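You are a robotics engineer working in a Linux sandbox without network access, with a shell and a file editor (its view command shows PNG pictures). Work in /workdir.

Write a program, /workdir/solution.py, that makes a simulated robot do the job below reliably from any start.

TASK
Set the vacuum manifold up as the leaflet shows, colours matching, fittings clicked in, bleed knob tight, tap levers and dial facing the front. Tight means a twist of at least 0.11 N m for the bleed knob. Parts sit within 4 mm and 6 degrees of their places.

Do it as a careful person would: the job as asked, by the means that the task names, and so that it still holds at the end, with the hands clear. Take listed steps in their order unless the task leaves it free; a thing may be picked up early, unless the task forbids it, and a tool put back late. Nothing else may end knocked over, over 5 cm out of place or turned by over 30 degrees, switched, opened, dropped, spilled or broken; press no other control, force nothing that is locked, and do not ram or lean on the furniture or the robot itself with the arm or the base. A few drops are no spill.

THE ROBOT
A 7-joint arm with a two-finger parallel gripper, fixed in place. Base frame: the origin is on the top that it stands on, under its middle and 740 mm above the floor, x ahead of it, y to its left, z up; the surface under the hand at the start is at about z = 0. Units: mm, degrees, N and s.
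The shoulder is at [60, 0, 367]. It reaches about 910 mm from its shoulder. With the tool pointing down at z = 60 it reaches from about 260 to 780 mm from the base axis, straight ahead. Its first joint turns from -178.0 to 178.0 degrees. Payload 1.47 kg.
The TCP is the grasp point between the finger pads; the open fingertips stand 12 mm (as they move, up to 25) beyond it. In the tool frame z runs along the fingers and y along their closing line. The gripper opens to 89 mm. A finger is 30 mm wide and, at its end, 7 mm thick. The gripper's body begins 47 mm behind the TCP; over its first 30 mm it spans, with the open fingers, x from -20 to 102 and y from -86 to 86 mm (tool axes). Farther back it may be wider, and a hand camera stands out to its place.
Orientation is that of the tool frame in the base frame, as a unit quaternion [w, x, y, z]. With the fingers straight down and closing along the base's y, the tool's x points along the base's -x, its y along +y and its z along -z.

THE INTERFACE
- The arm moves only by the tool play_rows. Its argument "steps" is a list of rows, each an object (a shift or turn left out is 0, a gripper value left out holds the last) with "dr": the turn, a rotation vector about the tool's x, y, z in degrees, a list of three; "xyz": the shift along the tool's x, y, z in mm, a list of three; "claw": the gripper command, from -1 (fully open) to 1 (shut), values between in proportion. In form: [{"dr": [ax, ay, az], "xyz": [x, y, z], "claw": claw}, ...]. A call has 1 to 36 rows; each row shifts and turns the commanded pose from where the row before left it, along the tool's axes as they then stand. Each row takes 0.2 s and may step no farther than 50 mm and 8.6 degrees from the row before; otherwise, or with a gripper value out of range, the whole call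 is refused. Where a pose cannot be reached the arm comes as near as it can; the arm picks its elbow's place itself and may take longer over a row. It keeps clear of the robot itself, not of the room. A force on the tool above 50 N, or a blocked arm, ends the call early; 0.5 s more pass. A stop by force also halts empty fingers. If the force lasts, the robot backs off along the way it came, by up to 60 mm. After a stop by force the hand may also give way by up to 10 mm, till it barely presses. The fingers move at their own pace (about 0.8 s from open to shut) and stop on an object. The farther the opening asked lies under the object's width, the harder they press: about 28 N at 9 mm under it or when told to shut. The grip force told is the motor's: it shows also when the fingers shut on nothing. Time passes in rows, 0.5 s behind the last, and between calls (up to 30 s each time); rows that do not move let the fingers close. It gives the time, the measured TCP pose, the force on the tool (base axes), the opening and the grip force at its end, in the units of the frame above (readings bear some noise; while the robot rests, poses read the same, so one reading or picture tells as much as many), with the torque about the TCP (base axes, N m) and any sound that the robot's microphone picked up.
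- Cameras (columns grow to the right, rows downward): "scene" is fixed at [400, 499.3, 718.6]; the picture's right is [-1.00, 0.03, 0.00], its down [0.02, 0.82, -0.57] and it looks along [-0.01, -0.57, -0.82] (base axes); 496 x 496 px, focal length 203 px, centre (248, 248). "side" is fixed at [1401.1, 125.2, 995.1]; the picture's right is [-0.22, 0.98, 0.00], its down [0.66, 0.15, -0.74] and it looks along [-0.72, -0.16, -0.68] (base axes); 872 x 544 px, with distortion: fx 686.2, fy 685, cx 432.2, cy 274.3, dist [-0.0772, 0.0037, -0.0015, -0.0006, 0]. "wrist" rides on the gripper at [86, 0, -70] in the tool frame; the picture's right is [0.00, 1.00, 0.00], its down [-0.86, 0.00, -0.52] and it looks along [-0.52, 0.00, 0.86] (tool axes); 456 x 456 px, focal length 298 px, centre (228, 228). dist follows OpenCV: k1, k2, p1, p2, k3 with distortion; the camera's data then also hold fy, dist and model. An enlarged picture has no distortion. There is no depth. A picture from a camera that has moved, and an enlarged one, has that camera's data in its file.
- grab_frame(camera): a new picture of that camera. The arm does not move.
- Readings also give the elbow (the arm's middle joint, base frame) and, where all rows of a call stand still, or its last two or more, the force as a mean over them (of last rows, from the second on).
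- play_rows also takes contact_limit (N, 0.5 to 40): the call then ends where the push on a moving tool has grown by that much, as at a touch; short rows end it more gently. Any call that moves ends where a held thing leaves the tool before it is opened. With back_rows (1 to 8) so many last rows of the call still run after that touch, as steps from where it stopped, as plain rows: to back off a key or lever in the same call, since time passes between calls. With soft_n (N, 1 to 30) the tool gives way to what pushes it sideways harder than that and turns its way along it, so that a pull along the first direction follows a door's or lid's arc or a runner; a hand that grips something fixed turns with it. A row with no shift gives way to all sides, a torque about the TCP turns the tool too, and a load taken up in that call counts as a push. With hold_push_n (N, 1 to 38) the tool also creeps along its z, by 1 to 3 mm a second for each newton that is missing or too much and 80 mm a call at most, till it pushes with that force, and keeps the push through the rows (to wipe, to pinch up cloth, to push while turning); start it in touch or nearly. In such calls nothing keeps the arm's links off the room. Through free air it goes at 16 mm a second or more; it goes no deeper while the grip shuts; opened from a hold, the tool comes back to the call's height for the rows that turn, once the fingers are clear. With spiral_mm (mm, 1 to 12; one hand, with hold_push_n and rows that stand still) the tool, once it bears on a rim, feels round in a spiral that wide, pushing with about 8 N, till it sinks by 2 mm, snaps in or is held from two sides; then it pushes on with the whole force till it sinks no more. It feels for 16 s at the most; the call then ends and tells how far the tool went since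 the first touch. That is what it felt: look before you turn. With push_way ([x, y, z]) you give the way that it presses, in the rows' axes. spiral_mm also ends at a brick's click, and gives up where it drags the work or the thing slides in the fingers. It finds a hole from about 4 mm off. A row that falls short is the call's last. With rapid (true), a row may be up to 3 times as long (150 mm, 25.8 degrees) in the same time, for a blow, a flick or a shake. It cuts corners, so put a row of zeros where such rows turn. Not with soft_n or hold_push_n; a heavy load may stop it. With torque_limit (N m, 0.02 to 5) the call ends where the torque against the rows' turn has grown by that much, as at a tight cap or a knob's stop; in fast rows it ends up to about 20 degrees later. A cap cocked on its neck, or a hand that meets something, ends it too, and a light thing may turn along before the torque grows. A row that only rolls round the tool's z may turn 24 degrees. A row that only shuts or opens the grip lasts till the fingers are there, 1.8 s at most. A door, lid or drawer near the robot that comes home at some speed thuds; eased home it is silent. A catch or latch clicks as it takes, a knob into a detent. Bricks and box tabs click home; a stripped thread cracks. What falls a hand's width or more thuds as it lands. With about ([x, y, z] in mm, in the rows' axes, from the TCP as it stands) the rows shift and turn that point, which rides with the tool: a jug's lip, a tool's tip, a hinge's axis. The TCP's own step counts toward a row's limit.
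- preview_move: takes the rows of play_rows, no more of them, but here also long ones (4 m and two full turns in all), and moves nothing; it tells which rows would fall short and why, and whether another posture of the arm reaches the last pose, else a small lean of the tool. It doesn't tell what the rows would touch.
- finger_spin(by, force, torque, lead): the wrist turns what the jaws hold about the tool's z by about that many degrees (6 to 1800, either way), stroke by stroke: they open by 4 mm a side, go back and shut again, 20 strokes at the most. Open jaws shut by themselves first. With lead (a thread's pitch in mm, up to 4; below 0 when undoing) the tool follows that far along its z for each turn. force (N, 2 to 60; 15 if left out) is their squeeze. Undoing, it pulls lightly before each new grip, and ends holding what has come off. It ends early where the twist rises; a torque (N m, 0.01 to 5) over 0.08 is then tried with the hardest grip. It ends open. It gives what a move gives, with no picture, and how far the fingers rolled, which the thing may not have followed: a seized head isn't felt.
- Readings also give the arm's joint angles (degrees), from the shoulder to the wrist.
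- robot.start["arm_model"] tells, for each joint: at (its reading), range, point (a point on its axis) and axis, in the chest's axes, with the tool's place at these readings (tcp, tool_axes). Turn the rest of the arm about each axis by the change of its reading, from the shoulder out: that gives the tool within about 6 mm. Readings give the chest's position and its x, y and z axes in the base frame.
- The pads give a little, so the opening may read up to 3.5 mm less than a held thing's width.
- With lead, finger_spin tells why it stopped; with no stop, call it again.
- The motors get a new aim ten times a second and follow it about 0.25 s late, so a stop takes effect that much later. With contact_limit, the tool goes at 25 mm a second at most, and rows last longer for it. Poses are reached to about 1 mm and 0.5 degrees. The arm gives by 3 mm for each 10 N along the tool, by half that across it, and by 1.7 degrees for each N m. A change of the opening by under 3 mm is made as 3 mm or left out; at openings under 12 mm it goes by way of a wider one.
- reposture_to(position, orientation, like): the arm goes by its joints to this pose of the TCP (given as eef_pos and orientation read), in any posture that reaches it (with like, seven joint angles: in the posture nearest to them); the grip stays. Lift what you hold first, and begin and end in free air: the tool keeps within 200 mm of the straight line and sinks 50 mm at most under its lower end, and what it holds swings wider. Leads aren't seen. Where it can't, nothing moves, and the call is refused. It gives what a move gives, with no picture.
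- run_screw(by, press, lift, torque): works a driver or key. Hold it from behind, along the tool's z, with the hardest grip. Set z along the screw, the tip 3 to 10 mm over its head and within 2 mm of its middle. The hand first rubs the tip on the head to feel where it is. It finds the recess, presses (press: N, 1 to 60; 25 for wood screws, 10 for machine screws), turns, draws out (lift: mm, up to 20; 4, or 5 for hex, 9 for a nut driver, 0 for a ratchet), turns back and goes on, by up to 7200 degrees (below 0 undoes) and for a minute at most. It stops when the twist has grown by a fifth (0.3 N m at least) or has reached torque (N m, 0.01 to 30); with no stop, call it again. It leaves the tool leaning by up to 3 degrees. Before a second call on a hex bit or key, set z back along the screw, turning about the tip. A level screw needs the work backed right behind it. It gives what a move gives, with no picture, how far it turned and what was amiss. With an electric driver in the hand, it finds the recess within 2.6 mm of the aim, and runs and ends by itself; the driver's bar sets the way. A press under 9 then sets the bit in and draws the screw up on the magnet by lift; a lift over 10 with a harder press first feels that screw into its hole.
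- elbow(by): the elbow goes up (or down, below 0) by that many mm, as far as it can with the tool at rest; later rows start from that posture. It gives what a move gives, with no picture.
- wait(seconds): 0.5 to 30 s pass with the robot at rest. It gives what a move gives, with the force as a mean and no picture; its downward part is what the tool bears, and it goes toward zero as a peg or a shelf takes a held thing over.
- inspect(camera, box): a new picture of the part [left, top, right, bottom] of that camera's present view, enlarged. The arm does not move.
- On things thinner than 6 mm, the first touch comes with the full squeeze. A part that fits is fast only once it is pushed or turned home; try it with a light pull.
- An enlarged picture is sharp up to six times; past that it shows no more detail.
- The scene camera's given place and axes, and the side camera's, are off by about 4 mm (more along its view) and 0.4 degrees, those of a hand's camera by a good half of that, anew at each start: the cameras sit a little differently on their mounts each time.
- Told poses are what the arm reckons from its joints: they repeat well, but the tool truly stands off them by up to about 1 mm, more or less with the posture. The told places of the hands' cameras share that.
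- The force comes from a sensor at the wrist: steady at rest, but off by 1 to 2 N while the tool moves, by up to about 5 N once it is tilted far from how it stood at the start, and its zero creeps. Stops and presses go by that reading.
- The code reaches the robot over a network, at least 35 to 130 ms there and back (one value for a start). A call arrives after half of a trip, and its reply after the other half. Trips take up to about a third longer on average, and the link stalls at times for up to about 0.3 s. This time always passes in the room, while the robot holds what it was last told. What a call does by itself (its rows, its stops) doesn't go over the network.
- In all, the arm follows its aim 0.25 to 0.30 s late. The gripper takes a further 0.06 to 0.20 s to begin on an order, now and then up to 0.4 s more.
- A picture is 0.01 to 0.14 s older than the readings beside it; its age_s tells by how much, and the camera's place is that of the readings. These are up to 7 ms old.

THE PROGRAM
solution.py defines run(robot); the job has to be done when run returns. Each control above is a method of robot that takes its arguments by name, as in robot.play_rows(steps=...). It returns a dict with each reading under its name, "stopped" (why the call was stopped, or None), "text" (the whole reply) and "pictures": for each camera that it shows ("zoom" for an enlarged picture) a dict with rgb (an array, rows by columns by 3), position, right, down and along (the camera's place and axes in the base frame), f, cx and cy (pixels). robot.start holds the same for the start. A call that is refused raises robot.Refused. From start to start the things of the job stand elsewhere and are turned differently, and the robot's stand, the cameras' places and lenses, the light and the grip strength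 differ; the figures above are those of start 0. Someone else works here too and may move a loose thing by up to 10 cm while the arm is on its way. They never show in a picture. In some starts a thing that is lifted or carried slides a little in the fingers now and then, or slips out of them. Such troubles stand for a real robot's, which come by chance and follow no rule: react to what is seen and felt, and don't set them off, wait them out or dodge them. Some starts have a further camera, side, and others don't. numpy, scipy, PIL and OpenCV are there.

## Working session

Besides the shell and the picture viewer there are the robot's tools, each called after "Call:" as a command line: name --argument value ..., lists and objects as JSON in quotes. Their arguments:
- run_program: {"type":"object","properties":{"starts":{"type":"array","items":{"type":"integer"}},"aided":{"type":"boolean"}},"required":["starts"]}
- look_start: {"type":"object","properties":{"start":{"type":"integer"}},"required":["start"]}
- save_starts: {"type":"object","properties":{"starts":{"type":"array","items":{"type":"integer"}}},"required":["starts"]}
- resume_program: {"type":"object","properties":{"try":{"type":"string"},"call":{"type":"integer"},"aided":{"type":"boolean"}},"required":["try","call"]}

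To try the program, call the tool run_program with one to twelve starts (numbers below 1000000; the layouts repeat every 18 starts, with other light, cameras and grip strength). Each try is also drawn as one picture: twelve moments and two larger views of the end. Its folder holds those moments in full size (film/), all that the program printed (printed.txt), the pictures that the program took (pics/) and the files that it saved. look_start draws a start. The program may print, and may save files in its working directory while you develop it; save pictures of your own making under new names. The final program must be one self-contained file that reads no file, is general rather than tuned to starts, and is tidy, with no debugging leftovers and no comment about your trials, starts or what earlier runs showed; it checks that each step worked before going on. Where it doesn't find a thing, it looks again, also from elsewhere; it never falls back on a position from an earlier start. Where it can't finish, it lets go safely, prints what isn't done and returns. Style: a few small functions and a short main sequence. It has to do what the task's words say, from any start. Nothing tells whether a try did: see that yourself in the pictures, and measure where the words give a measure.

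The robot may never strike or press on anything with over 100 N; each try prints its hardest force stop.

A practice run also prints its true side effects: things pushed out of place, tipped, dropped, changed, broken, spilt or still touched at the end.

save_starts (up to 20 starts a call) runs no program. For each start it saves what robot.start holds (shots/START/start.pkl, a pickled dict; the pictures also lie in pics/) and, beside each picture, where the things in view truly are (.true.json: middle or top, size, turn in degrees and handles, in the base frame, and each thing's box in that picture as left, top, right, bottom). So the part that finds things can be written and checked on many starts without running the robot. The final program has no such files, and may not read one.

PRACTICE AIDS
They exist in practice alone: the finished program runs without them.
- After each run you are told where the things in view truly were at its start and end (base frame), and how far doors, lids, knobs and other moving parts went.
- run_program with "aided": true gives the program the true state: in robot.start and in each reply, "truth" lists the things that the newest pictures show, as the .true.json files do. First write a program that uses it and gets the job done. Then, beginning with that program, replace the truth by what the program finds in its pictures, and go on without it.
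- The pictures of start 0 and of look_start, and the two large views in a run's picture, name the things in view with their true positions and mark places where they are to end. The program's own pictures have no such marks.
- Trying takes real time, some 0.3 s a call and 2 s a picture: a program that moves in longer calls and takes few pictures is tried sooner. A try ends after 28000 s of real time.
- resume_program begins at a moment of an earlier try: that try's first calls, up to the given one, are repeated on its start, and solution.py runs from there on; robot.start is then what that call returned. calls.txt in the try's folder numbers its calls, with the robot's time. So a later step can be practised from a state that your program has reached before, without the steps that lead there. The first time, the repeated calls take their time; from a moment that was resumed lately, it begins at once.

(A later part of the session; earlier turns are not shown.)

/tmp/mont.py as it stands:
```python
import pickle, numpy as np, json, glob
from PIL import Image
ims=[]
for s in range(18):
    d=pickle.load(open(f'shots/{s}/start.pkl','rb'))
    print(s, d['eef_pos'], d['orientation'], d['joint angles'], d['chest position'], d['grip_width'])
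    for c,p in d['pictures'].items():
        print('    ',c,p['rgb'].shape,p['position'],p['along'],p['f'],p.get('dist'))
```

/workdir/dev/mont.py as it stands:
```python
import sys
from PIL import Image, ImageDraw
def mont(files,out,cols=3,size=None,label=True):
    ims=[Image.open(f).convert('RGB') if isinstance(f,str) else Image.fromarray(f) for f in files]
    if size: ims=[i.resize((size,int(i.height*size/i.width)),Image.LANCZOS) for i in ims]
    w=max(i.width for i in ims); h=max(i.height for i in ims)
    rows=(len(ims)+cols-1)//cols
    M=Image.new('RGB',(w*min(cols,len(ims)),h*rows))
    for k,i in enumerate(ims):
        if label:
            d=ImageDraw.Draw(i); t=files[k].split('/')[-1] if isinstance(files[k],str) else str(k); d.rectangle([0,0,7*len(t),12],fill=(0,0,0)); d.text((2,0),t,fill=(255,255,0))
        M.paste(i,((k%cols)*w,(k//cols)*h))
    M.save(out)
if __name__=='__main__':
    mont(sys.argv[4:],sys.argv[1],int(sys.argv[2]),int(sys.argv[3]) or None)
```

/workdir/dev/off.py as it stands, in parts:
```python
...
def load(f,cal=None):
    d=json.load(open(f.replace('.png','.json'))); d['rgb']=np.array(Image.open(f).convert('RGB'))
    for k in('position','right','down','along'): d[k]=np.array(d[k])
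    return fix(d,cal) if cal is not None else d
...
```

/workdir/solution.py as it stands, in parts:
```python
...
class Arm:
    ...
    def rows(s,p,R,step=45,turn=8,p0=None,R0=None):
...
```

View /tmp/m.png

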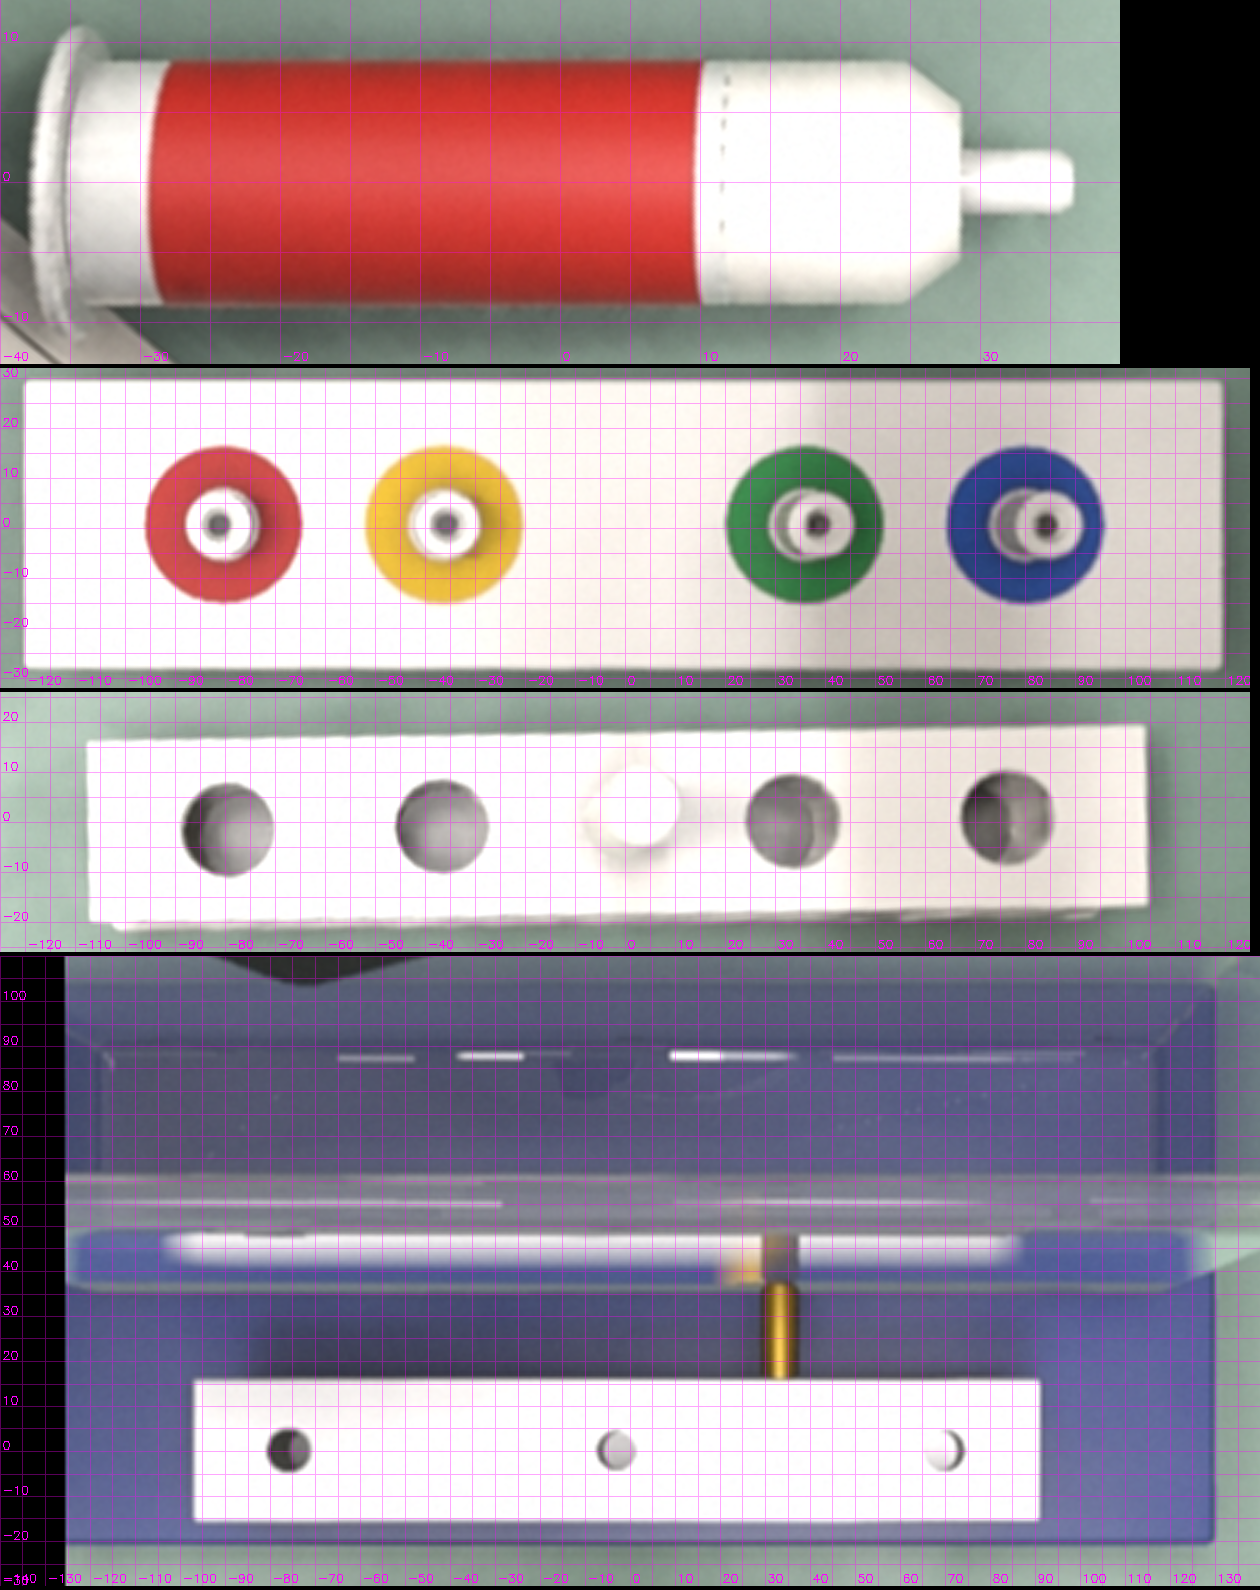

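View /tmp/m2.png

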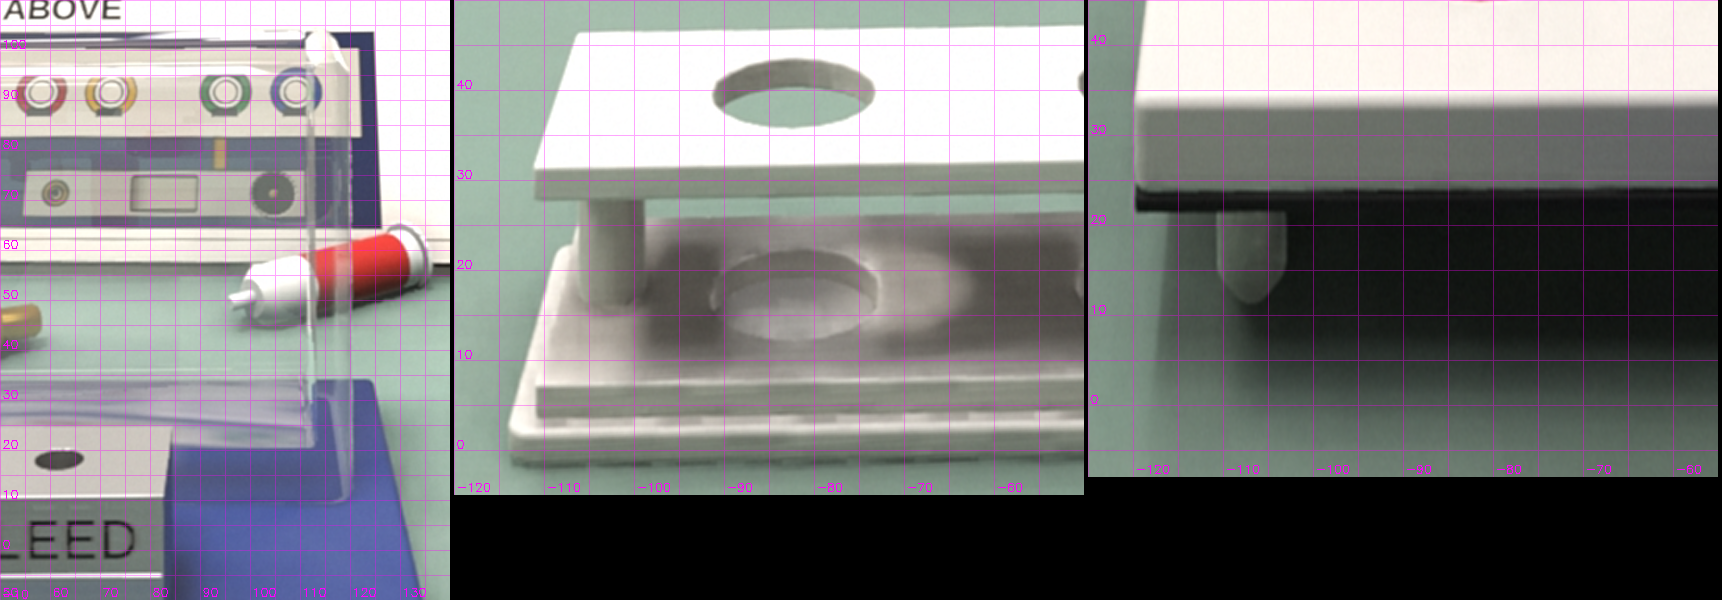

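```bash
cd /workdir
cat > /tmp/k.py <<'E'
import pickle,re,numpy as np,json,glob
from scipy.spatial.transform import Rotation as Rot
np.set_printoptions(precision=2, suppress=True, linewidth=160)
d=pickle.load(open('shots/0/start.pkl','rb')); m=d['arm_model']
def fk(q,m=m):
    R=np.eye(3);t=np.zeros(3)
    for a,p,dq in zip(m['axis'],m['point'],q-np.array(m['at'])):
        r=Rot.from_rotvec(np.array(a)/np.linalg.norm(a)*np.radians(dq)).as_matrix(); t=t+R@(p-r@p); R=R@r
    return R@m['tcp']+t+[0,0,367],R@np.array(m['tool_axes']).T
E=[]
for l in open('runs/006_start0/printed.txt'):
    g=re.findall(r'\[([^\]]*)\]',l)
    if l.startswith('go'):
        v=[np.array(x.replace(',',' ').split(),float) for x in g]; E.append(fk(v[3])[0]-v[0]-v[1])
print(np.abs(E).max(0),np.std(E,0))
print(fk(np.zeros(7)))
for s in range(18):
    d=pickle.load(open(f'shots/{s}/start.pkl','rb')); sc=d['pictures']['scene']; aim=sc['position']-sc['along']*sc['position'][2]/sc['along'][2]
    T={}
    for f in glob.glob(f'shots/{s}/pics/*.true.json'):
        for t in json.load(open(f))['things']: T[t['name']]=t
    sh=np.array(d['arm_model']['point'][0])
    o=[]
    for n,t in T.items():
        c=np.array(t['centre'])-sh; r=np.hypot(*c[:2]); az=np.degrees(np.arctan2(c[1],c[0]))
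        if r>700 or r<250: o.append(f"{n[:1]}{n.split()[-1][:4]} r{r:.0f}"+(f" a{(t['yaw']-az+180)%360-180:.0f}" if t['tilt'] else ''))
    print(s,sh[:2],'aim',aim[:2].round(),'; '.join(o))
E
python3 /tmp/k.py
```

```text
[0.57 0.74 0.73] [0.27 0.39 0.29]
(array([ -41.15,    0.02, 1249.3 ]), array([[-1., -0., -0.],
       [ 0., -1., -0.],
       [-0., -0.,  1.]]))
0 [60.  0.] aim [388.   3.] vcarr r715; gvial r164; btap r232; bcart r147 a145
1 [60.  0.] aim [599.  18.] yvial r770; sgaug r245 a-87
2 [60.  0.] aim [410. 331.] rvial r789; gvial r710; ycart r835 a-14
3 [60.  0.] aim [413. 233.] yvial r797; ycart r742 a-20; gcart r742 a-99
4 [60.  0.] aim [299. 356.] bvial r701; ycart r809 a-56
5 [60.  0.] aim [ 881. -855.] vcarr r197; rvial r808; rtap r727; ytap r708
6 [60.  0.] aim [ 612. -104.] yvial r834; rcart r806 a154
7 [60.  0.] aim [617. 137.] yvial r842; ycart r745 a-115; gcart r826 a-44
8 [60.  0.] aim [320. 264.] vcarr r774; gtap r214 a127; btap r221
9 [60.  0.] aim [291. 347.] yvial r750; bcart r717 a-91; bnipp r215 a104
10 [60.  0.] aim [522. 152.] ycart r740 a172
11 [60.  0.] aim [313. 126.] mlid r241; ycart r753 a133; bcart r721 a-101
12 [60.  0.] aim [ 170. -203.] vcarr r201; mlid r248; rvial r763; gvial r774; rcart r795 a85; gcart r791 a27
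13 [60.  0.] aim [ 249. -260.] vcarr r205; yvial r714; gvial r782; rcart r739 a3; bcart r739 a98
14 [60.  0.] aim [ -46. -371.] vcarr r784; yvial r241; rtap r191; ytap r198; gtap r218; gcart r200 a63; btap r248
15 [60.  0.] aim [396. 320.] rvial r755; yvial r219; gcart r757 a67; bcart r724 a-131
16 [60.  0.] aim [430. 219.] bvial r829; rcart r810 a-62; bcart r776 a-16
17 [60.  0.] aim [299. 286.] yvial r712; ycart r738 a-36
```

```bash
cd /workdir
mkdir -p src; cat > src/a_geometry.py <<'E'
"""Sets the vacuum manifold up as its leaflet shows.

Everything is found with the wrist camera, by fitting simple models of the parts to the edges in its pictures.
Lengths are in mm, angles in degrees, poses are 4 x 4 matrices in the base frame.
"""
import itertools
from dataclasses import dataclass, field

import cv2
import numpy as np
from scipy.ndimage import gaussian_filter1d
from scipy.optimize import least_squares
from scipy.spatial import cKDTree
from scipy.spatial.transform import Rotation

X, Y, Z = np.eye(3)


class Setback(Exception):
    """A step did not work; looking again and retrying may cure it."""


# ---------------------------------------------------------------- geometry

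def unit(v):
    return np.asarray(v, float) / (np.linalg.norm(v, axis=-1, keepdims=True) + 1e-12)


def frame(axes=np.eye(3), origin=(0, 0, 0)):
    pose = np.eye(4)
    pose[:3, :3], pose[:3, 3] = axes, origin
    return pose


def shift(*xyz):
    return frame(origin=np.ravel(xyz))


def turn(axis, angle):
    return frame(Rotation.from_rotvec(unit(axis) * angle, degrees=True).as_matrix())


def twist(xyz_and_turn):
    return frame(Rotation.from_rotvec(xyz_and_turn[3:], degrees=True).as_matrix(), xyz_and_turn[:3])


def untwist(pose):
    return np.r_[pose[:3, 3], Rotation.from_matrix(pose[:3, :3]).as_rotvec(degrees=True)]


def inv(pose):
    return frame(pose[:3, :3].T, -pose[:3, :3].T @ pose[:3, 3])


def apply(pose, points):
    return np.asarray(points, float) @ pose[:3, :3].T + pose[:3, 3]


def about(point, motion):
    return shift(point) @ motion @ shift(-np.asarray(point, float))


def raised(pose, by):
    return shift(0, 0, by) @ pose


def heading(v):
    return np.degrees(np.arctan2(v[1], v[0]))


def wrap(angle):
    return (angle + 180) % 360 - 180


def angle_between(a, b):
    return np.degrees(np.arccos(np.clip(unit(a) @ unit(b), -1, 1)))


def swing(a, b):
    """The least turn that takes direction a to direction b."""
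    return turn(np.cross(a, b), angle_between(a, b))
E
cat > /tmp/gather.py <<'E'
DOWN = np.diag([1., -1, -1, 1])
CAMERA = frame(np.array([[0, 1, 0], [-.8553, 0, -.5181], [-.5181, 0, .8553]]).T, (86, 0, -70))
import pickle
class A:
    def __init__(s,r): s.r=r; s.read(r.start)
    def read(s,r):
        s.last=r; s.pose=frame(Rotation.from_quat(r['orientation'],scalar_first=True).as_matrix(),r['eef_pos'])
    def go(s,T):
        d=untwist(inv(s.pose)@T); n=int(max(np.linalg.norm(d[:3])/45,np.linalg.norm(d[3:])/8))+1; rows=[]
        for i in range(n):
            R=twist(d*i/n)[:3,:3]; rows.append({'xyz':(R.T@d[:3]/n).tolist(),'dr':(d[3:]/n).tolist()})
        s.read(s.r.play_rows(steps=rows)); print(np.round(untwist(inv(T)@s.pose),1),s.last['joint angles'],s.last['stopped'])
def over(p,h,yaw=0):
    az=heading(np.array(p[:2])-[60,0])+yaw
    cam=shift(p[0],p[1],h)@turn(Z,az+90)@turn(X,180)
    cam=shift(p[0],p[1],h)@turn(Z,az-90)@turn(X,180)
    T=cam@inv(CAMERA); return T
def run(robot):
    a=A(robot); out={}
    p=a.pose[:3,3]; az=heading(p-[60,0,0]); p=np.array([60,0,0])+450*turn(Z,az)[:3,0]
    T=shift(p[0],p[1],400)@turn(Z,az)@DOWN
    r=robot.reposture_to(position=T[:3,3].tolist(),orientation=Rotation.from_matrix(T[:3,:3]).as_quat(scalar_first=True).tolist(),like=[az,0,0,110,0,70,0]); a.read(r); print(r['text'])
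    a.go(over(p,620)); out['first']=robot.grab_frame(camera='wrist')['pictures']['wrist']
    S=STATIONS[int(np.argmin([np.linalg.norm(np.array(s[0])-robot.start['eef_pos'][:2]) for s in STATIONS]))]
    M=shift(S[1][0],S[1][1],0)@turn(Z,S[2])
    for u in (-230,50,330):
        p=apply(M,[u,-40,0]); d=p-[60,0,0]; p=np.array([60,0,0])+unit(d)*np.clip(np.linalg.norm(d),300,680)
        a.go(over(p,480))
        out[u]=[robot.inspect(camera='wrist',box=[x,y,x+228,y+228])['pictures']['zoom'] for y in(0,228) for x in(0,228)]
    out['M']=M
    pickle.dump(out,open('survey.pkl','wb'))
E
python3 - <<'E'
import pickle,json,glob,numpy as np
S=[];TT={}
for s in range(18):
    d=pickle.load(open(f'shots/{s}/start.pkl','rb')); T={}
    for f in glob.glob(f'shots/{s}/pics/*.true.json'):
        for t in json.load(open(f))['things']: T[t['name']]=t
    TT[s]=T
    t=T['red tap']; a=np.radians(t['yaw']); R=np.array([[np.cos(a),-np.sin(a)],[np.sin(a),np.cos(a)]])
    o=np.array(t['centre'][:2])-R@[237,40]
    S.append((d['eef_pos'][:2],o.round().tolist(),t['yaw']))
json.dump(TT,open('dev/truth.json','w'))
open('solution.py','w').write(open('src/a_geometry.py').read()+f'STATIONS={S}\n'+open('/tmp/gather.py').read())
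E
```

```text
(no output)
```

Call:
run_program --starts '[0]'

```text
start 0: the program ran to its end; ended at 13 s after 18 calls; force stops 0; side effects: none; picture: runs/007_start0/film.png
truly, at the start (base frame, mm): vial carrier middle [770.0, -81.0, 38.0], turned -94.0 degrees; manifold lid middle [678.0, -222.0, 22.0], turned -88.0 degrees; red vial middle [441.0, -41.0, 30.0], turned -175.0 degrees; yellow vial middle [477.0, 23.0, 30.0], turned -148.0 degrees; green vial middle [98.0, -160.0, 30.0], turned 165.0 degrees; blue vial middle [317.0, -25.0, 30.0], turned -172.0 degrees; red tap middle [263.0, -267.0, 28.0], turned 180.0 degrees; red cartridge middle [378.0, -349.0, 9.0], turned 39.0 degrees; yellow tap middle [263.0, -215.0, 28.0], turned 180.0 degrees; yellow cartridge middle [191.0, -353.0, 9.0], turned 19.0 degrees; green tap middle [263.0, -163.0, 28.0], turned 180.0 degrees; green cartridge middle [134.0, -255.0, 9.0], turned -128.0 degrees; blue tap middle [264.0, -111.0, 28.0], turned 180.0 degrees; blue cartridge middle [197.0, -53.0, 9.0], turned 124.0 degrees; brass hose nipple middle [481.0, -308.0, 8.0], turned 115.0 degrees; small dial gauge middle [347.0, 54.0, 11.0], turned 104.0 degrees
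truly, at the end (base frame, mm): vial carrier middle [770.0, -81.0, 38.0], turned -94.0 degrees; manifold lid middle [678.0, -222.0, 22.0], turned -88.0 degrees; red vial middle [441.0, -41.0, 30.0], turned -175.0 degrees; yellow vial middle [477.0, 23.0, 30.0], turned -148.0 degrees; green vial middle [98.0, -160.0, 30.0], turned 165.0 degrees; blue vial middle [317.0, -25.0, 30.0], turned -172.0 degrees; red tap middle [263.0, -267.0, 28.0], turned 180.0 degrees; red cartridge middle [378.0, -349.0, 9.0], turned 39.0 degrees; yellow tap middle [263.0, -215.0, 28.0], turned 180.0 degrees; yellow cartridge middle [191.0, -353.0, 9.0], turned 19.0 degrees; green tap middle [263.0, -163.0, 28.0], turned 180.0 degrees; green cartridge middle [134.0, -255.0, 9.0], turned -128.0 degrees; blue tap middle [264.0, -111.0, 28.0], turned 180.0 degrees; blue cartridge middle [197.0, -53.0, 9.0], turned 124.0 degrees; brass hose nipple middle [481.0, -308.0, 8.0], turned 115.0 degrees; small dial gauge middle [347.0, 54.0, 11.0], turned 104.0 degrees
t: 3.6
eef_pos: [498.5, 102.0, 399.9]
orientation: [0.0, 0.994, 0.113, 0.0]
contact_force: [0.1, -0.1, -0.1]
moment: [0.02, 0.02, 0.01]
grip_width: 88.8
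grasp_force: 0.2
joint angles: [14.2, -5.6, -1.0, 111.2, -0.1, 74.4, 0.1]
elbow: [83.0, 5.1, 664.0]
chest position: [-0.1, 0.0, 367.0]
chest axes: [[1.0, 0.0, 0.0], [0.0, 1.0, 0.0], [0.0, 0.0, 1.0]]
[-0.4  0.3 -0.4  0.1 -0.2  0.2] [13.9, -35.5, -0.7, 129.7, -0.4, 54.7, 0.4] None
[ 2.5 -1.7 -0.3  0.1  0.3 -0.3] [0.2, 12.6, -16.7, 106.2, 6.9, 30.3, -4.8] None
[-0.8 -0.5 -0.   0.2  0.   0.1] [-9.8, -39.4, -15.5, 154.1, -18.2, 33.9, 13.4] None
[ 0.4  0.3 -1.1  0.2  0.2  0.2] [-22.7, -85.2, -23.4, 166.7, -40.1, 70.7, 33.4] None
```

```bash
cd /workdir; cat > /tmp/v.py <<'E'
import sys,pickle; sys.path.insert(0,'dev')
from mont import mont; import numpy as np
d=pickle.load(open(sys.argv[1]+'/survey.pkl','rb'))
ims=[d['first']['rgb']]
for u in(-230,50,330):
    t=[p['rgb'] for p in d[u]]; ims.append(np.concatenate([np.concatenate(t[:2],1),np.concatenate(t[2:],1)]))
print([(p['f'],p['cx'],p['cy']) for p in d[50]])
mont(ims,'/tmp/m.png',2,700)
E
python3 /tmp/v.py runs/007_start0
```

```text
[(596.1, 456.0, 456.0), (596.1, 0.0, 456.0), (596.1, 456.0, 0.0), (596.1, 0.0, 0.0)]
```

View /tmp/m.png

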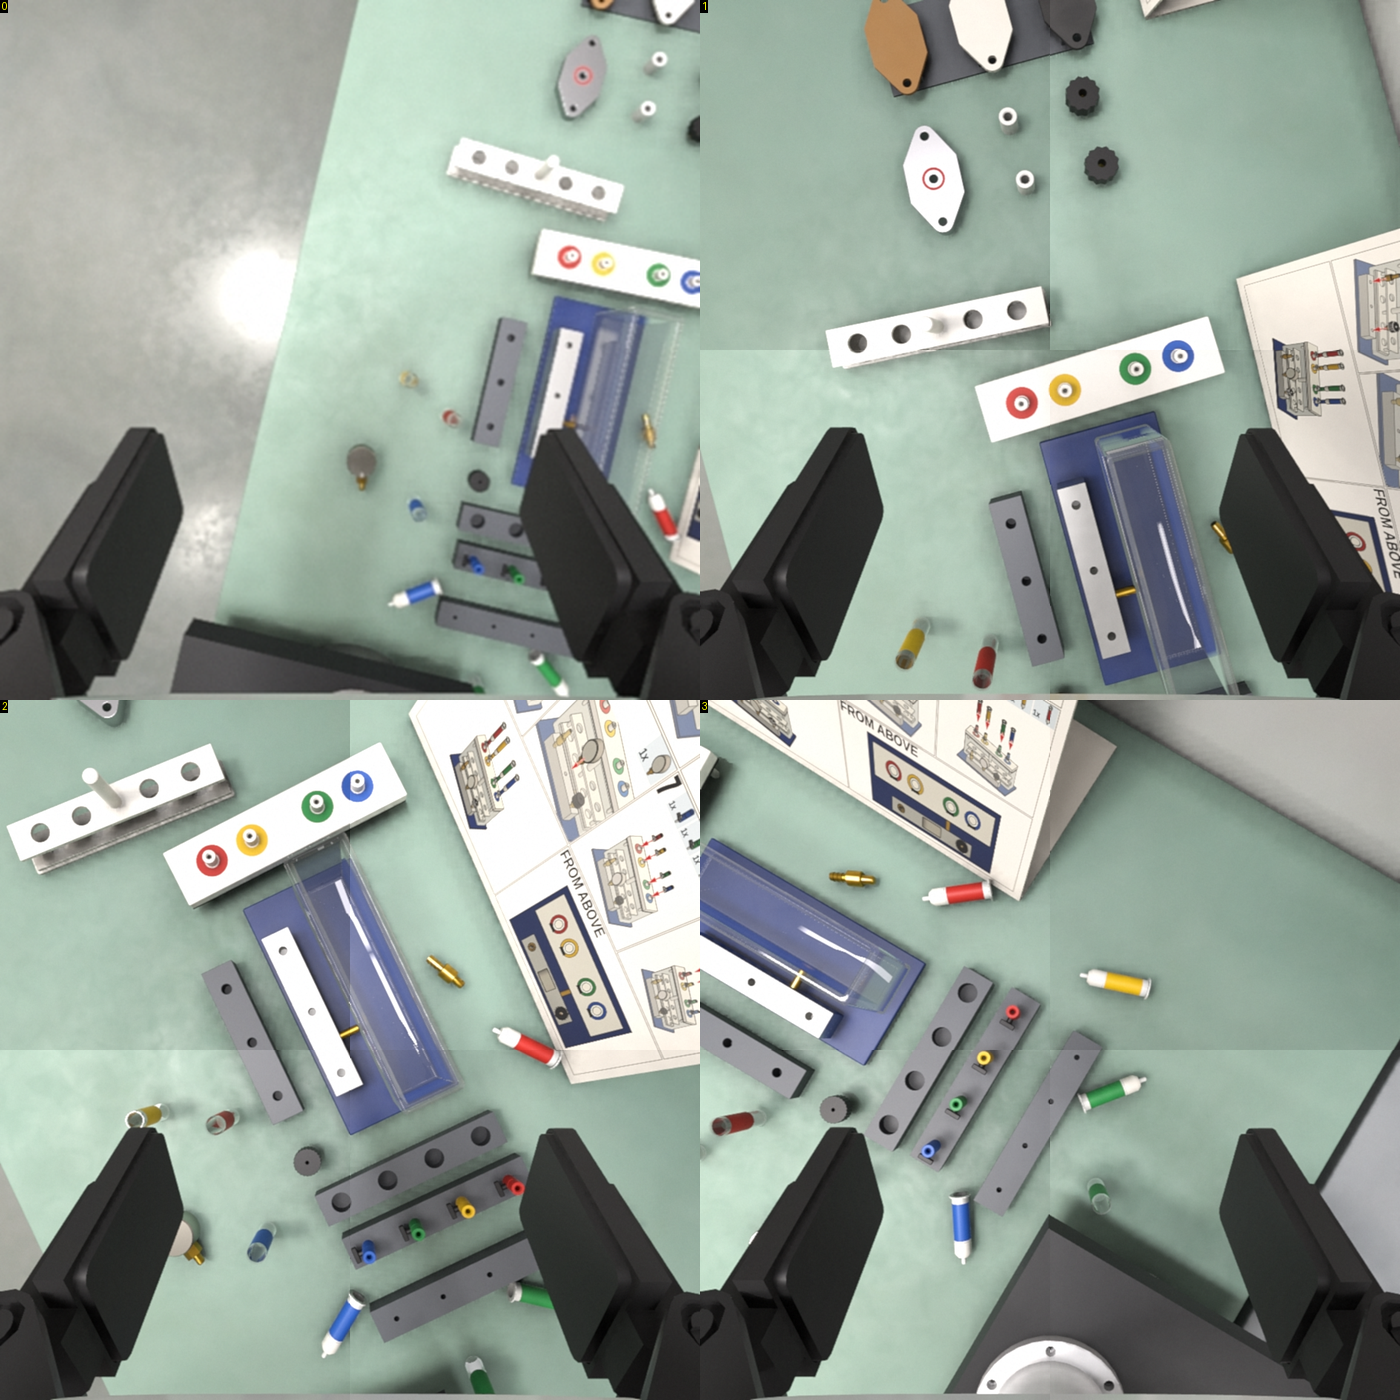

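```bash
cd /workdir; python3 - <<'E'
s=open('solution.py').read()
s=s.replace("np.clip(np.linalg.norm(d),300,680)\n        a.go(over(p,480))","np.clip(np.linalg.norm(d),440,660)\n        T=over(p,480); cam=T@CAMERA; T=about(cam[:3,3],swing(cam[:3,2],d+[60,0,0]-cam[:3,3]))@T; a.go(T)")
s=s.replace("; print(r['text'])","").replace("a.go(over(p,620))","a.go(over(p+turn(Z,az)[:3,0]*60,640))")
s=s.replace("; print(np.round(untwist(inv(T)@s.pose),1),s.last['joint angles'],s.last['stopped'])","")
open('solution.py','w').write(s)
E
```

```text
(no output)
```

Call:
run_program --starts '[1,2,3,5,8,11,13,14]'

```text
start 1: the program ran to its end; ended at 13 s after 18 calls; force stops 0; side effects: none; picture: runs/008_start1/film.png
truly, at the start (base frame, mm): vial carrier middle [268.0, 253.0, 38.0], turned 51.0 degrees; manifold lid middle [293.0, 132.0, 22.0], turned 48.0 degrees; red vial middle [520.0, 61.0, 30.0], turned -35.0 degrees; yellow vial middle [793.0, -235.0, 30.0], turned 6.0 degrees; green vial middle [570.0, 14.0, 30.0], turned -136.0 degrees; blue vial middle [320.0, -213.0, 30.0], turned -61.0 degrees; red tap middle [620.0, -186.0, 28.0], turned -41.0 degrees; red cartridge middle [382.0, -157.0, 9.0], turned 108.0 degrees; yellow tap middle [585.0, -225.0, 28.0], turned -41.0 degrees; yellow cartridge middle [449.0, -157.0, 9.0], turned 161.0 degrees; green tap middle [551.0, -264.0, 28.0], turned -41.0 degrees; green cartridge middle [743.0, -125.0, 9.0], turned -84.0 degrees; blue tap middle [520.0, -338.0, 11.0], turned 88.0 degrees; blue cartridge middle [451.0, -269.0, 9.0], turned 74.0 degrees; brass hose nipple middle [423.0, 143.0, 8.0], turned -117.0 degrees; small dial gauge middle [284.0, -99.0, 11.0], turned -111.0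 degrees
truly, at the end (base frame, mm): vial carrier middle [268.0, 253.0, 38.0], turned 51.0 degrees; manifold lid middle [293.0, 132.0, 22.0], turned 48.0 degrees; red vial middle [520.0, 61.0, 30.0], turned -35.0 degrees; yellow vial middle [793.0, -235.0, 30.0], turned 6.0 degrees; green vial middle [570.0, 14.0, 30.0], turned -136.0 degrees; blue vial middle [320.0, -213.0, 30.0], turned -61.0 degrees; red tap middle [620.0, -186.0, 28.0], turned -41.0 degrees; red cartridge middle [382.0, -157.0, 9.0], turned 108.0 degrees; yellow tap middle [585.0, -225.0, 28.0], turned -41.0 degrees; yellow cartridge middle [449.0, -157.0, 9.0], turned 161.0 degrees; green tap middle [551.0, -264.0, 28.0], turned -41.0 degrees; green cartridge middle [743.0, -125.0, 9.0], turned -84.0 degrees; blue tap middle [520.0, -338.0, 11.0], turned 88.0 degrees; blue cartridge middle [451.0, -269.0, 9.0], turned 74.0 degrees; brass hose nipple middle [423.0, 143.0, 8.0], turned -117.0 degrees; small dial gauge middle [284.0, -99.0, 11.0], turned -111.0 degrees

start 2: the program ran to its end; ended at 12 s after 18 calls; force stops 0; side effects: none; picture: runs/008_start2/film.png
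truly, at the start (base frame, mm): vial carrier middle [87.0, 299.0, 38.0], turned 90.0 degrees; manifold lid middle [213.0, 279.0, 22.0], turned 90.0 degrees; red vial middle [802.0, 267.0, 30.0], turned 94.0 degrees; yellow vial middle [388.0, 436.0, 30.0], turned -166.0 degrees; green vial middle [632.0, 421.0, 30.0], turned -87.0 degrees; blue vial middle [534.0, 413.0, 30.0], turned 101.0 degrees; red tap middle [658.0, 337.0, 28.0], turned -2.0 degrees; red cartridge middle [518.0, 125.0, 8.0], turned 123.0 degrees; yellow tap middle [656.0, 285.0, 28.0], turned -2.0 degrees; yellow cartridge middle [775.0, 431.0, 9.0], turned 17.0 degrees; green tap middle [654.0, 233.0, 28.0], turned -2.0 degrees; green cartridge middle [571.0, 100.0, 8.0], turned -108.0 degrees; blue tap middle [618.0, 162.0, 7.0], turned 94.0 degrees; blue cartridge middle [702.0, 138.0, 14.0], turned -68.0 degrees; brass hose nipple middle [400.0, 132.0, 8.0], turned 63.0 degrees; small dial gauge middle [470.0, 424.0, 11.0], turned 61.0 degrees
truly, at the end (base frame, mm): vial carrier middle [87.0, 299.0, 38.0], turned 90.0 degrees; manifold lid middle [213.0, 279.0, 22.0], turned 90.0 degrees; red vial middle [802.0, 267.0, 30.0], turned 94.0 degrees; yellow vial middle [388.0, 436.0, 30.0], turned -166.0 degrees; green vial middle [632.0, 421.0, 30.0], turned -87.0 degrees; blue vial middle [534.0, 413.0, 30.0], turned 101.0 degrees; red tap middle [658.0, 337.0, 28.0], turned -2.0 degrees; red cartridge middle [518.0, 125.0, 8.0], turned 123.0 degrees; yellow tap middle [656.0, 285.0, 28.0], turned -2.0 degrees; yellow cartridge middle [775.0, 431.0, 9.0], turned 17.0 degrees; green tap middle [654.0, 233.0, 28.0], turned -2.0 degrees; green cartridge middle [571.0, 100.0, 8.0],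 turned -108.0 degrees; blue tap middle [618.0, 162.0, 7.0], turned 94.0 degrees; blue cartridge middle [702.0, 138.0, 14.0], turned -68.0 degrees; brass hose nipple middle [400.0, 132.0, 8.0], turned 63.0 degrees; small dial gauge middle [470.0, 424.0, 11.0], turned 61.0 degrees

start 3: the program ran to its end; ended at 11 s after 18 calls; force stops 0; side effects: none; picture: runs/008_start3/film.png
truly, at the start (base frame, mm): vial carrier middle [102.0, 284.0, 38.0], turned 85.0 degrees; manifold lid middle [192.0, 279.0, 22.0], turned 91.0 degrees; red vial middle [533.0, 62.0, 30.0], turned -31.0 degrees; yellow vial middle [762.0, 377.0, 30.0], turned -135.0 degrees; green vial middle [569.0, 366.0, 30.0], turned -69.0 degrees; blue vial middle [337.0, 79.0, 30.0], turned -8.0 degrees; red tap middle [644.0, 306.0, 28.0], turned 3.0 degrees; red cartridge middle [756.0, 27.0, 9.0], turned -19.0 degrees; yellow tap middle [647.0, 255.0, 28.0], turned 3.0 degrees; yellow cartridge middle [791.0, 125.0, 14.0], turned -10.0 degrees; green tap middle [649.0, 203.0, 28.0], turned 3.0 degrees; green cartridge middle [798.0, 77.0, 14.0], turned -93.0 degrees; blue tap middle [652.0, 151.0, 28.0], turned 3.0 degrees; blue cartridge middle [430.0, 398.0, 9.0], turned 135.0 degrees; brass hose nipple middle [612.0, 40.0, 8.0], turned -4.0 degrees; small dial gauge middle [404.0, 71.0, 11.0], turned 124.0 degrees
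truly, at the end (base frame, mm): vial carrier middle [102.0, 284.0, 38.0], turned 85.0 degrees; manifold lid middle [192.0, 279.0, 22.0], turned 91.0 degrees; red vial middle [533.0, 62.0, 30.0], turned -31.0 degrees; yellow vial middle [762.0, 377.0, 30.0], turned -135.0 degrees; green vial middle [569.0, 366.0, 30.0], turned -69.0 degrees; blue vial middle [337.0, 79.0, 30.0], turned -8.0 degrees; red tap middle [644.0, 306.0, 28.0], turned 3.0 degrees; red cartridge middle [756.0, 27.0, 9.0], turned -19.0 degrees; yellow tap middle [647.0, 255.0, 28.0], turned 3.0 degrees; yellow cartridge middle [791.0, 125.0, 14.0], turned -10.0 degrees; green tap middle [649.0, 203.0, 28.0], turned 3.0 degrees; green cartridge middle [798.0, 77.0, 14.0], turned -93.0 degrees; blue tap middle [652.0, 151.0, 28.0], turned 3.0 degrees; blue cartridge middle [430.0, 398.0, 9.0], turned 135.0 degrees; brass hose nipple middle [612.0, 40.0, 8.0], turned -4.0 degrees; small dial gauge middle [404.0, 71.0, 11.0], turned 124.0 degrees

start 5: the program ran to its end; ended at 12 s after 18 calls; force stops 0; side effects: none; picture: runs/008_start5/film.png
truly, at the start (base frame, mm): vial carrier middle [255.0, 30.0, 38.0], turned 47.0 degrees; manifold lid middle [382.0, 48.0, 22.0], turned 44.0 degrees; red vial middle [761.0, -402.0, 30.0], turned 36.0 degrees; yellow vial middle [740.0, -155.0, 30.0], turned -141.0 degrees; green vial middle [590.0, -453.0, 30.0], turned -10.0 degrees; blue vial middle [600.0, -38.0, 30.0], turned 60.0 degrees; red tap middle [749.0, -232.0, 28.0], turned -43.0 degrees; red cartridge middle [440.0, -318.0, 9.0], turned -46.0 degrees; yellow tap middle [714.0, -270.0, 28.0], turned -43.0 degrees; yellow cartridge middle [656.0,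 -39.0, 9.0], turned 177.0 degrees; green tap middle [679.0, -308.0, 28.0], turned -43.0 degrees; green cartridge middle [552.0, -453.0, 9.0], turned -146.0 degrees; blue tap middle [643.0, -346.0, 28.0], turned -43.0 degrees; blue cartridge middle [693.0, -104.0, 9.0], turned 164.0 degrees; brass hose nipple middle [686.0, -71.0, 8.0], turned 48.0 degrees; small dial gauge middle [421.0, -367.0, 11.0], turned -23.0 degrees
truly, at the end (base frame, mm): vial carrier middle [255.0, 30.0, 38.0], turned 47.0 degrees; manifold lid middle [382.0, 48.0, 22.0], turned 44.0 degrees; red vial middle [761.0, -402.0, 30.0], turned 36.0 degrees; yellow vial middle [740.0, -155.0, 30.0], turned -141.0 degrees; green vial middle [590.0, -453.0, 30.0], turned -10.0 degrees; blue vial middle [600.0, -38.0, 30.0], turned 60.0 degrees; red tap middle [749.0, -232.0, 28.0], turned -43.0 degrees; red cartridge middle [440.0, -318.0, 9.0], turned -46.0 degrees; yellow tap middle [714.0, -270.0, 28.0], turned -43.0 degrees; yellow cartridge middle [656.0, -39.0, 9.0], turned 177.0 degrees; green tap middle [679.0, -308.0, 28.0], turned -43.0 degrees; green cartridge middle [552.0, -453.0, 9.0], turned -146.0 degrees; blue tap middle [643.0, -346.0, 28.0], turned -43.0 degrees; blue cartridge middle [693.0, -104.0, 9.0], turned 164.0 degrees; brass hose nipple middle [686.0, -71.0, 8.0], turned 48.0 degrees; small dial gauge middle [421.0, -367.0, 11.0], turned -23.0 degrees

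start 8: the program ran to its end; ended at 13 s after 18 calls; force stops 0; side effects: none; picture: runs/008_start8/film.png
truly, at the start (base frame, mm): vial carrier middle [680.0, 463.0, 38.0], turned -52.0 degrees; manifold lid middle [622.0, 353.0, 22.0], turned -49.0 degrees; red vial middle [279.0, -164.0, 30.0], turned -149.0 degrees; yellow vial middle [478.0, 464.0, 30.0], turned -101.0 degrees; green vial middle [438.0, -25.0, 30.0], turned 14.0 degrees; blue vial middle [553.0, 90.0, 30.0], turned 160.0 degrees; red tap middle [360.0, 1.0, 28.0], turned -135.0 degrees; red cartridge middle [444.0, 441.0, 9.0], turned -101.0 degrees; yellow tap middle [323.0, 38.0, 28.0], turned -135.0 degrees; yellow cartridge middle [346.0, -118.0, 9.0], turned 169.0 degrees; green tap middle [269.0, 44.0, 11.0], turned 139.0 degrees; green cartridge middle [278.0, 238.0, 9.0], turned 148.0 degrees; blue tap middle [250.0, 112.0, 28.0], turned -135.0 degrees; blue cartridge middle [229.0, 191.0, 9.0], turned 115.0 degrees; brass hose nipple middle [637.0, 204.0, 8.0], turned -49.0 degrees; small dial gauge middle [319.0, 279.0, 11.0], turned 168.0 degrees
truly, at the end (base frame, mm): vial carrier middle [680.0, 463.0, 38.0], turned -52.0 degrees; manifold lid middle [622.0, 353.0, 22.0], turned -49.0 degrees; red vial middle [279.0, -164.0, 30.0], turned -149.0 degrees; yellow vial middle [478.0, 464.0, 30.0], turned -101.0 degrees; green vial middle [438.0, -25.0, 30.0], turned 14.0 degrees; blue vial middle [553.0, 90.0, 30.0], turned 160.0 degrees; red tap middle [360.0, 1.0, 28.0], turned -135.0 degrees; red cartridge middle [444.0, 441.0, 9.0], turned -101.0 degrees; yellow tap middle [323.0, 38.0, 28.0], turned -135.0 degrees; yellow cartridge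 middle [346.0, -118.0, 9.0], turned 169.0 degrees; green tap middle [269.0, 44.0, 11.0], turned 139.0 degrees; green cartridge middle [278.0, 238.0, 9.0], turned 148.0 degrees; blue tap middle [250.0, 112.0, 28.0], turned -135.0 degrees; blue cartridge middle [229.0, 191.0, 9.0], turned 115.0 degrees; brass hose nipple middle [637.0, 204.0, 8.0], turned -49.0 degrees; small dial gauge middle [319.0, 279.0, 11.0], turned 168.0 degrees

start 11: the program ran to its end; ended at 14 s after 18 calls; force stops 0; side effects: none; picture: runs/008_start11/film.png
truly, at the start (base frame, mm): vial carrier middle [44.0, 384.0, 38.0], turned 94.0 degrees; manifold lid middle [165.0, 217.0, 22.0], turned 91.0 degrees; red vial middle [366.0, 378.0, 30.0], turned -54.0 degrees; yellow vial middle [583.0, 103.0, 30.0], turned 18.0 degrees; green vial middle [738.0, 143.0, 30.0], turned 108.0 degrees; blue vial middle [460.0, 30.0, 30.0], turned 7.0 degrees; red tap middle [603.0, 313.0, 28.0], turned 2.0 degrees; red cartridge middle [474.0, 357.0, 9.0], turned -7.0 degrees; yellow tap middle [575.0, 264.0, 7.0], turned 172.0 degrees; yellow cartridge middle [761.0, 274.0, 9.0], turned 154.0 degrees; green tap middle [607.0, 209.0, 28.0], turned 2.0 degrees; green cartridge middle [628.0, 388.0, 9.0], turned -143.0 degrees; blue tap middle [608.0, 157.0, 28.0], turned 2.0 degrees; blue cartridge middle [716.0, 298.0, 9.0], turned -77.0 degrees; brass hose nipple middle [394.0, 81.0, 8.0], turned -149.0 degrees; small dial gauge middle [523.0, 29.0, 11.0], turned -128.0 degrees
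truly, at the end (base frame, mm): vial carrier middle [44.0, 384.0, 38.0], turned 94.0 degrees; manifold lid middle [165.0, 217.0, 22.0], turned 91.0 degrees; red vial middle [366.0, 378.0, 30.0], turned -54.0 degrees; yellow vial middle [583.0, 103.0, 30.0], turned 18.0 degrees; green vial middle [738.0, 143.0, 30.0], turned 108.0 degrees; blue vial middle [460.0, 30.0, 30.0], turned 7.0 degrees; red tap middle [603.0, 313.0, 28.0], turned 2.0 degrees; red cartridge middle [474.0, 357.0, 9.0], turned -7.0 degrees; yellow tap middle [575.0, 264.0, 7.0], turned 172.0 degrees; yellow cartridge middle [761.0, 274.0, 9.0], turned 154.0 degrees; green tap middle [607.0, 209.0, 28.0], turned 2.0 degrees; green cartridge middle [628.0, 388.0, 9.0], turned -143.0 degrees; blue tap middle [608.0, 157.0, 28.0], turned 2.0 degrees; blue cartridge middle [716.0, 298.0, 9.0], turned -77.0 degrees; brass hose nipple middle [394.0, 81.0, 8.0], turned -149.0 degrees; small dial gauge middle [523.0, 29.0, 11.0], turned -128.0 degrees

start 13: the program ran to its end; ended at 14 s after 18 calls; force stops 0; side effects: none; picture: runs/008_start13/film.png
truly, at the start (base frame, mm): vial carrier middle [212.0, 137.0, 38.0], turned 36.0 degrees; manifold lid middle [295.0, 89.0, 22.0], turned 47.0 degrees; red vial middle [409.0, 83.0, 30.0], turned 86.0 degrees; yellow vial middle [692.0, -333.0, 30.0], turned 43.0 degrees; green vial middle [754.0, -360.0, 30.0], turned 62.0 degrees; blue vial middle [590.0, -51.0, 30.0], turned 177.0 degrees; red tap middle [658.0, -178.0, 28.0], turned -43.0 degrees; red cartridge middle [772.0, -197.0, 9.0], turned -12.0 degrees; yellow tap middle [623.0, -217.0, 28.0], turned -43.0 degrees; yellow cartridge middle [412.0,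 -272.0, 9.0], turned 57.0 degrees; green tap middle [588.0, -255.0, 28.0], turned -43.0 degrees; green cartridge middle [498.0, -417.0, 8.0], turned 109.0 degrees; blue tap middle [528.0, -322.0, 7.0], turned 48.0 degrees; blue cartridge middle [747.0, -272.0, 9.0], turned 76.0 degrees; brass hose nipple middle [442.0, -227.0, 8.0], turned 78.0 degrees; small dial gauge middle [534.0, -1.0, 11.0], turned -43.0 degrees
truly, at the end (base frame, mm): vial carrier middle [212.0, 137.0, 38.0], turned 36.0 degrees; manifold lid middle [295.0, 89.0, 22.0], turned 47.0 degrees; red vial middle [409.0, 83.0, 30.0], turned 86.0 degrees; yellow vial middle [692.0, -333.0, 30.0], turned 43.0 degrees; green vial middle [754.0, -360.0, 30.0], turned 62.0 degrees; blue vial middle [590.0, -51.0, 30.0], turned 177.0 degrees; red tap middle [658.0, -178.0, 28.0], turned -43.0 degrees; red cartridge middle [772.0, -197.0, 9.0], turned -12.0 degrees; yellow tap middle [623.0, -217.0, 28.0], turned -43.0 degrees; yellow cartridge middle [412.0, -272.0, 9.0], turned 57.0 degrees; green tap middle [588.0, -255.0, 28.0], turned -43.0 degrees; green cartridge middle [498.0, -417.0, 8.0], turned 109.0 degrees; blue tap middle [528.0, -322.0, 7.0], turned 48.0 degrees; blue cartridge middle [747.0, -272.0, 9.0], turned 76.0 degrees; brass hose nipple middle [442.0, -227.0, 8.0], turned 78.0 degrees; small dial gauge middle [534.0, -1.0, 11.0], turned -43.0 degrees

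start 14: the program ran to its end; ended at 10 s after 18 calls; force stops 0; side effects: none; picture: runs/008_start14/film.png
truly, at the start (base frame, mm): vial carrier middle [253.0, -760.0, 38.0], turned -179.0 degrees; manifold lid middle [167.0, -653.0, 22.0], turned 177.0 degrees; red vial middle [-116.0, -185.0, 30.0], turned 43.0 degrees; yellow vial middle [301.0, -12.0, 30.0], turned 153.0 degrees; green vial middle [24.0, -343.0, 30.0], turned 138.0 degrees; blue vial middle [258.0, -587.0, 30.0], turned 41.0 degrees; red tap middle [58.0, -191.0, 28.0], turned 89.0 degrees; red cartridge middle [338.0, -381.0, 9.0], turned 77.0 degrees; yellow tap middle [110.0, -192.0, 28.0], turned 89.0 degrees; yellow cartridge middle [292.0, -180.0, 9.0], turned 95.0 degrees; green tap middle [162.0, -193.0, 28.0], turned 89.0 degrees; green cartridge middle [259.0, -22.0, 9.0], turned 57.0 degrees; blue tap middle [214.0, -194.0, 28.0], turned 89.0 degrees; blue cartridge middle [255.0, -213.0, 9.0], turned -119.0 degrees; brass hose nipple middle [294.0, -344.0, 8.0], turned 156.0 degrees; small dial gauge middle [378.0, -518.0, 11.0], turned 166.0 degrees
truly, at the end (base frame, mm): vial carrier middle [253.0, -760.0, 38.0], turned -179.0 degrees; manifold lid middle [167.0, -653.0, 22.0], turned 177.0 degrees; red vial middle [-116.0, -185.0, 30.0], turned 43.0 degrees; yellow vial middle [301.0, -12.0, 30.0], turned 153.0 degrees; green vial middle [24.0, -343.0, 30.0], turned 138.0 degrees; blue vial middle [258.0, -587.0, 30.0], turned 41.0 degrees; red tap middle [58.0, -191.0, 28.0], turned 89.0 degrees; red cartridge middle [338.0, -381.0, 9.0], turned 77.0 degrees; yellow tap middle [110.0, -192.0, 28.0], turned 89.0 degrees; yellow cartridge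 middle [292.0, -180.0, 9.0], turned 95.0 degrees; green tap middle [162.0, -193.0, 28.0], turned 89.0 degrees; green cartridge middle [259.0, -22.0, 9.0], turned 57.0 degrees; blue tap middle [214.0, -194.0, 28.0], turned 89.0 degrees; blue cartridge middle [255.0, -213.0, 9.0], turned -119.0 degrees; brass hose nipple middle [294.0, -344.0, 8.0], turned 156.0 degrees; small dial gauge middle [378.0, -518.0, 11.0], turned 166.0 degrees
```

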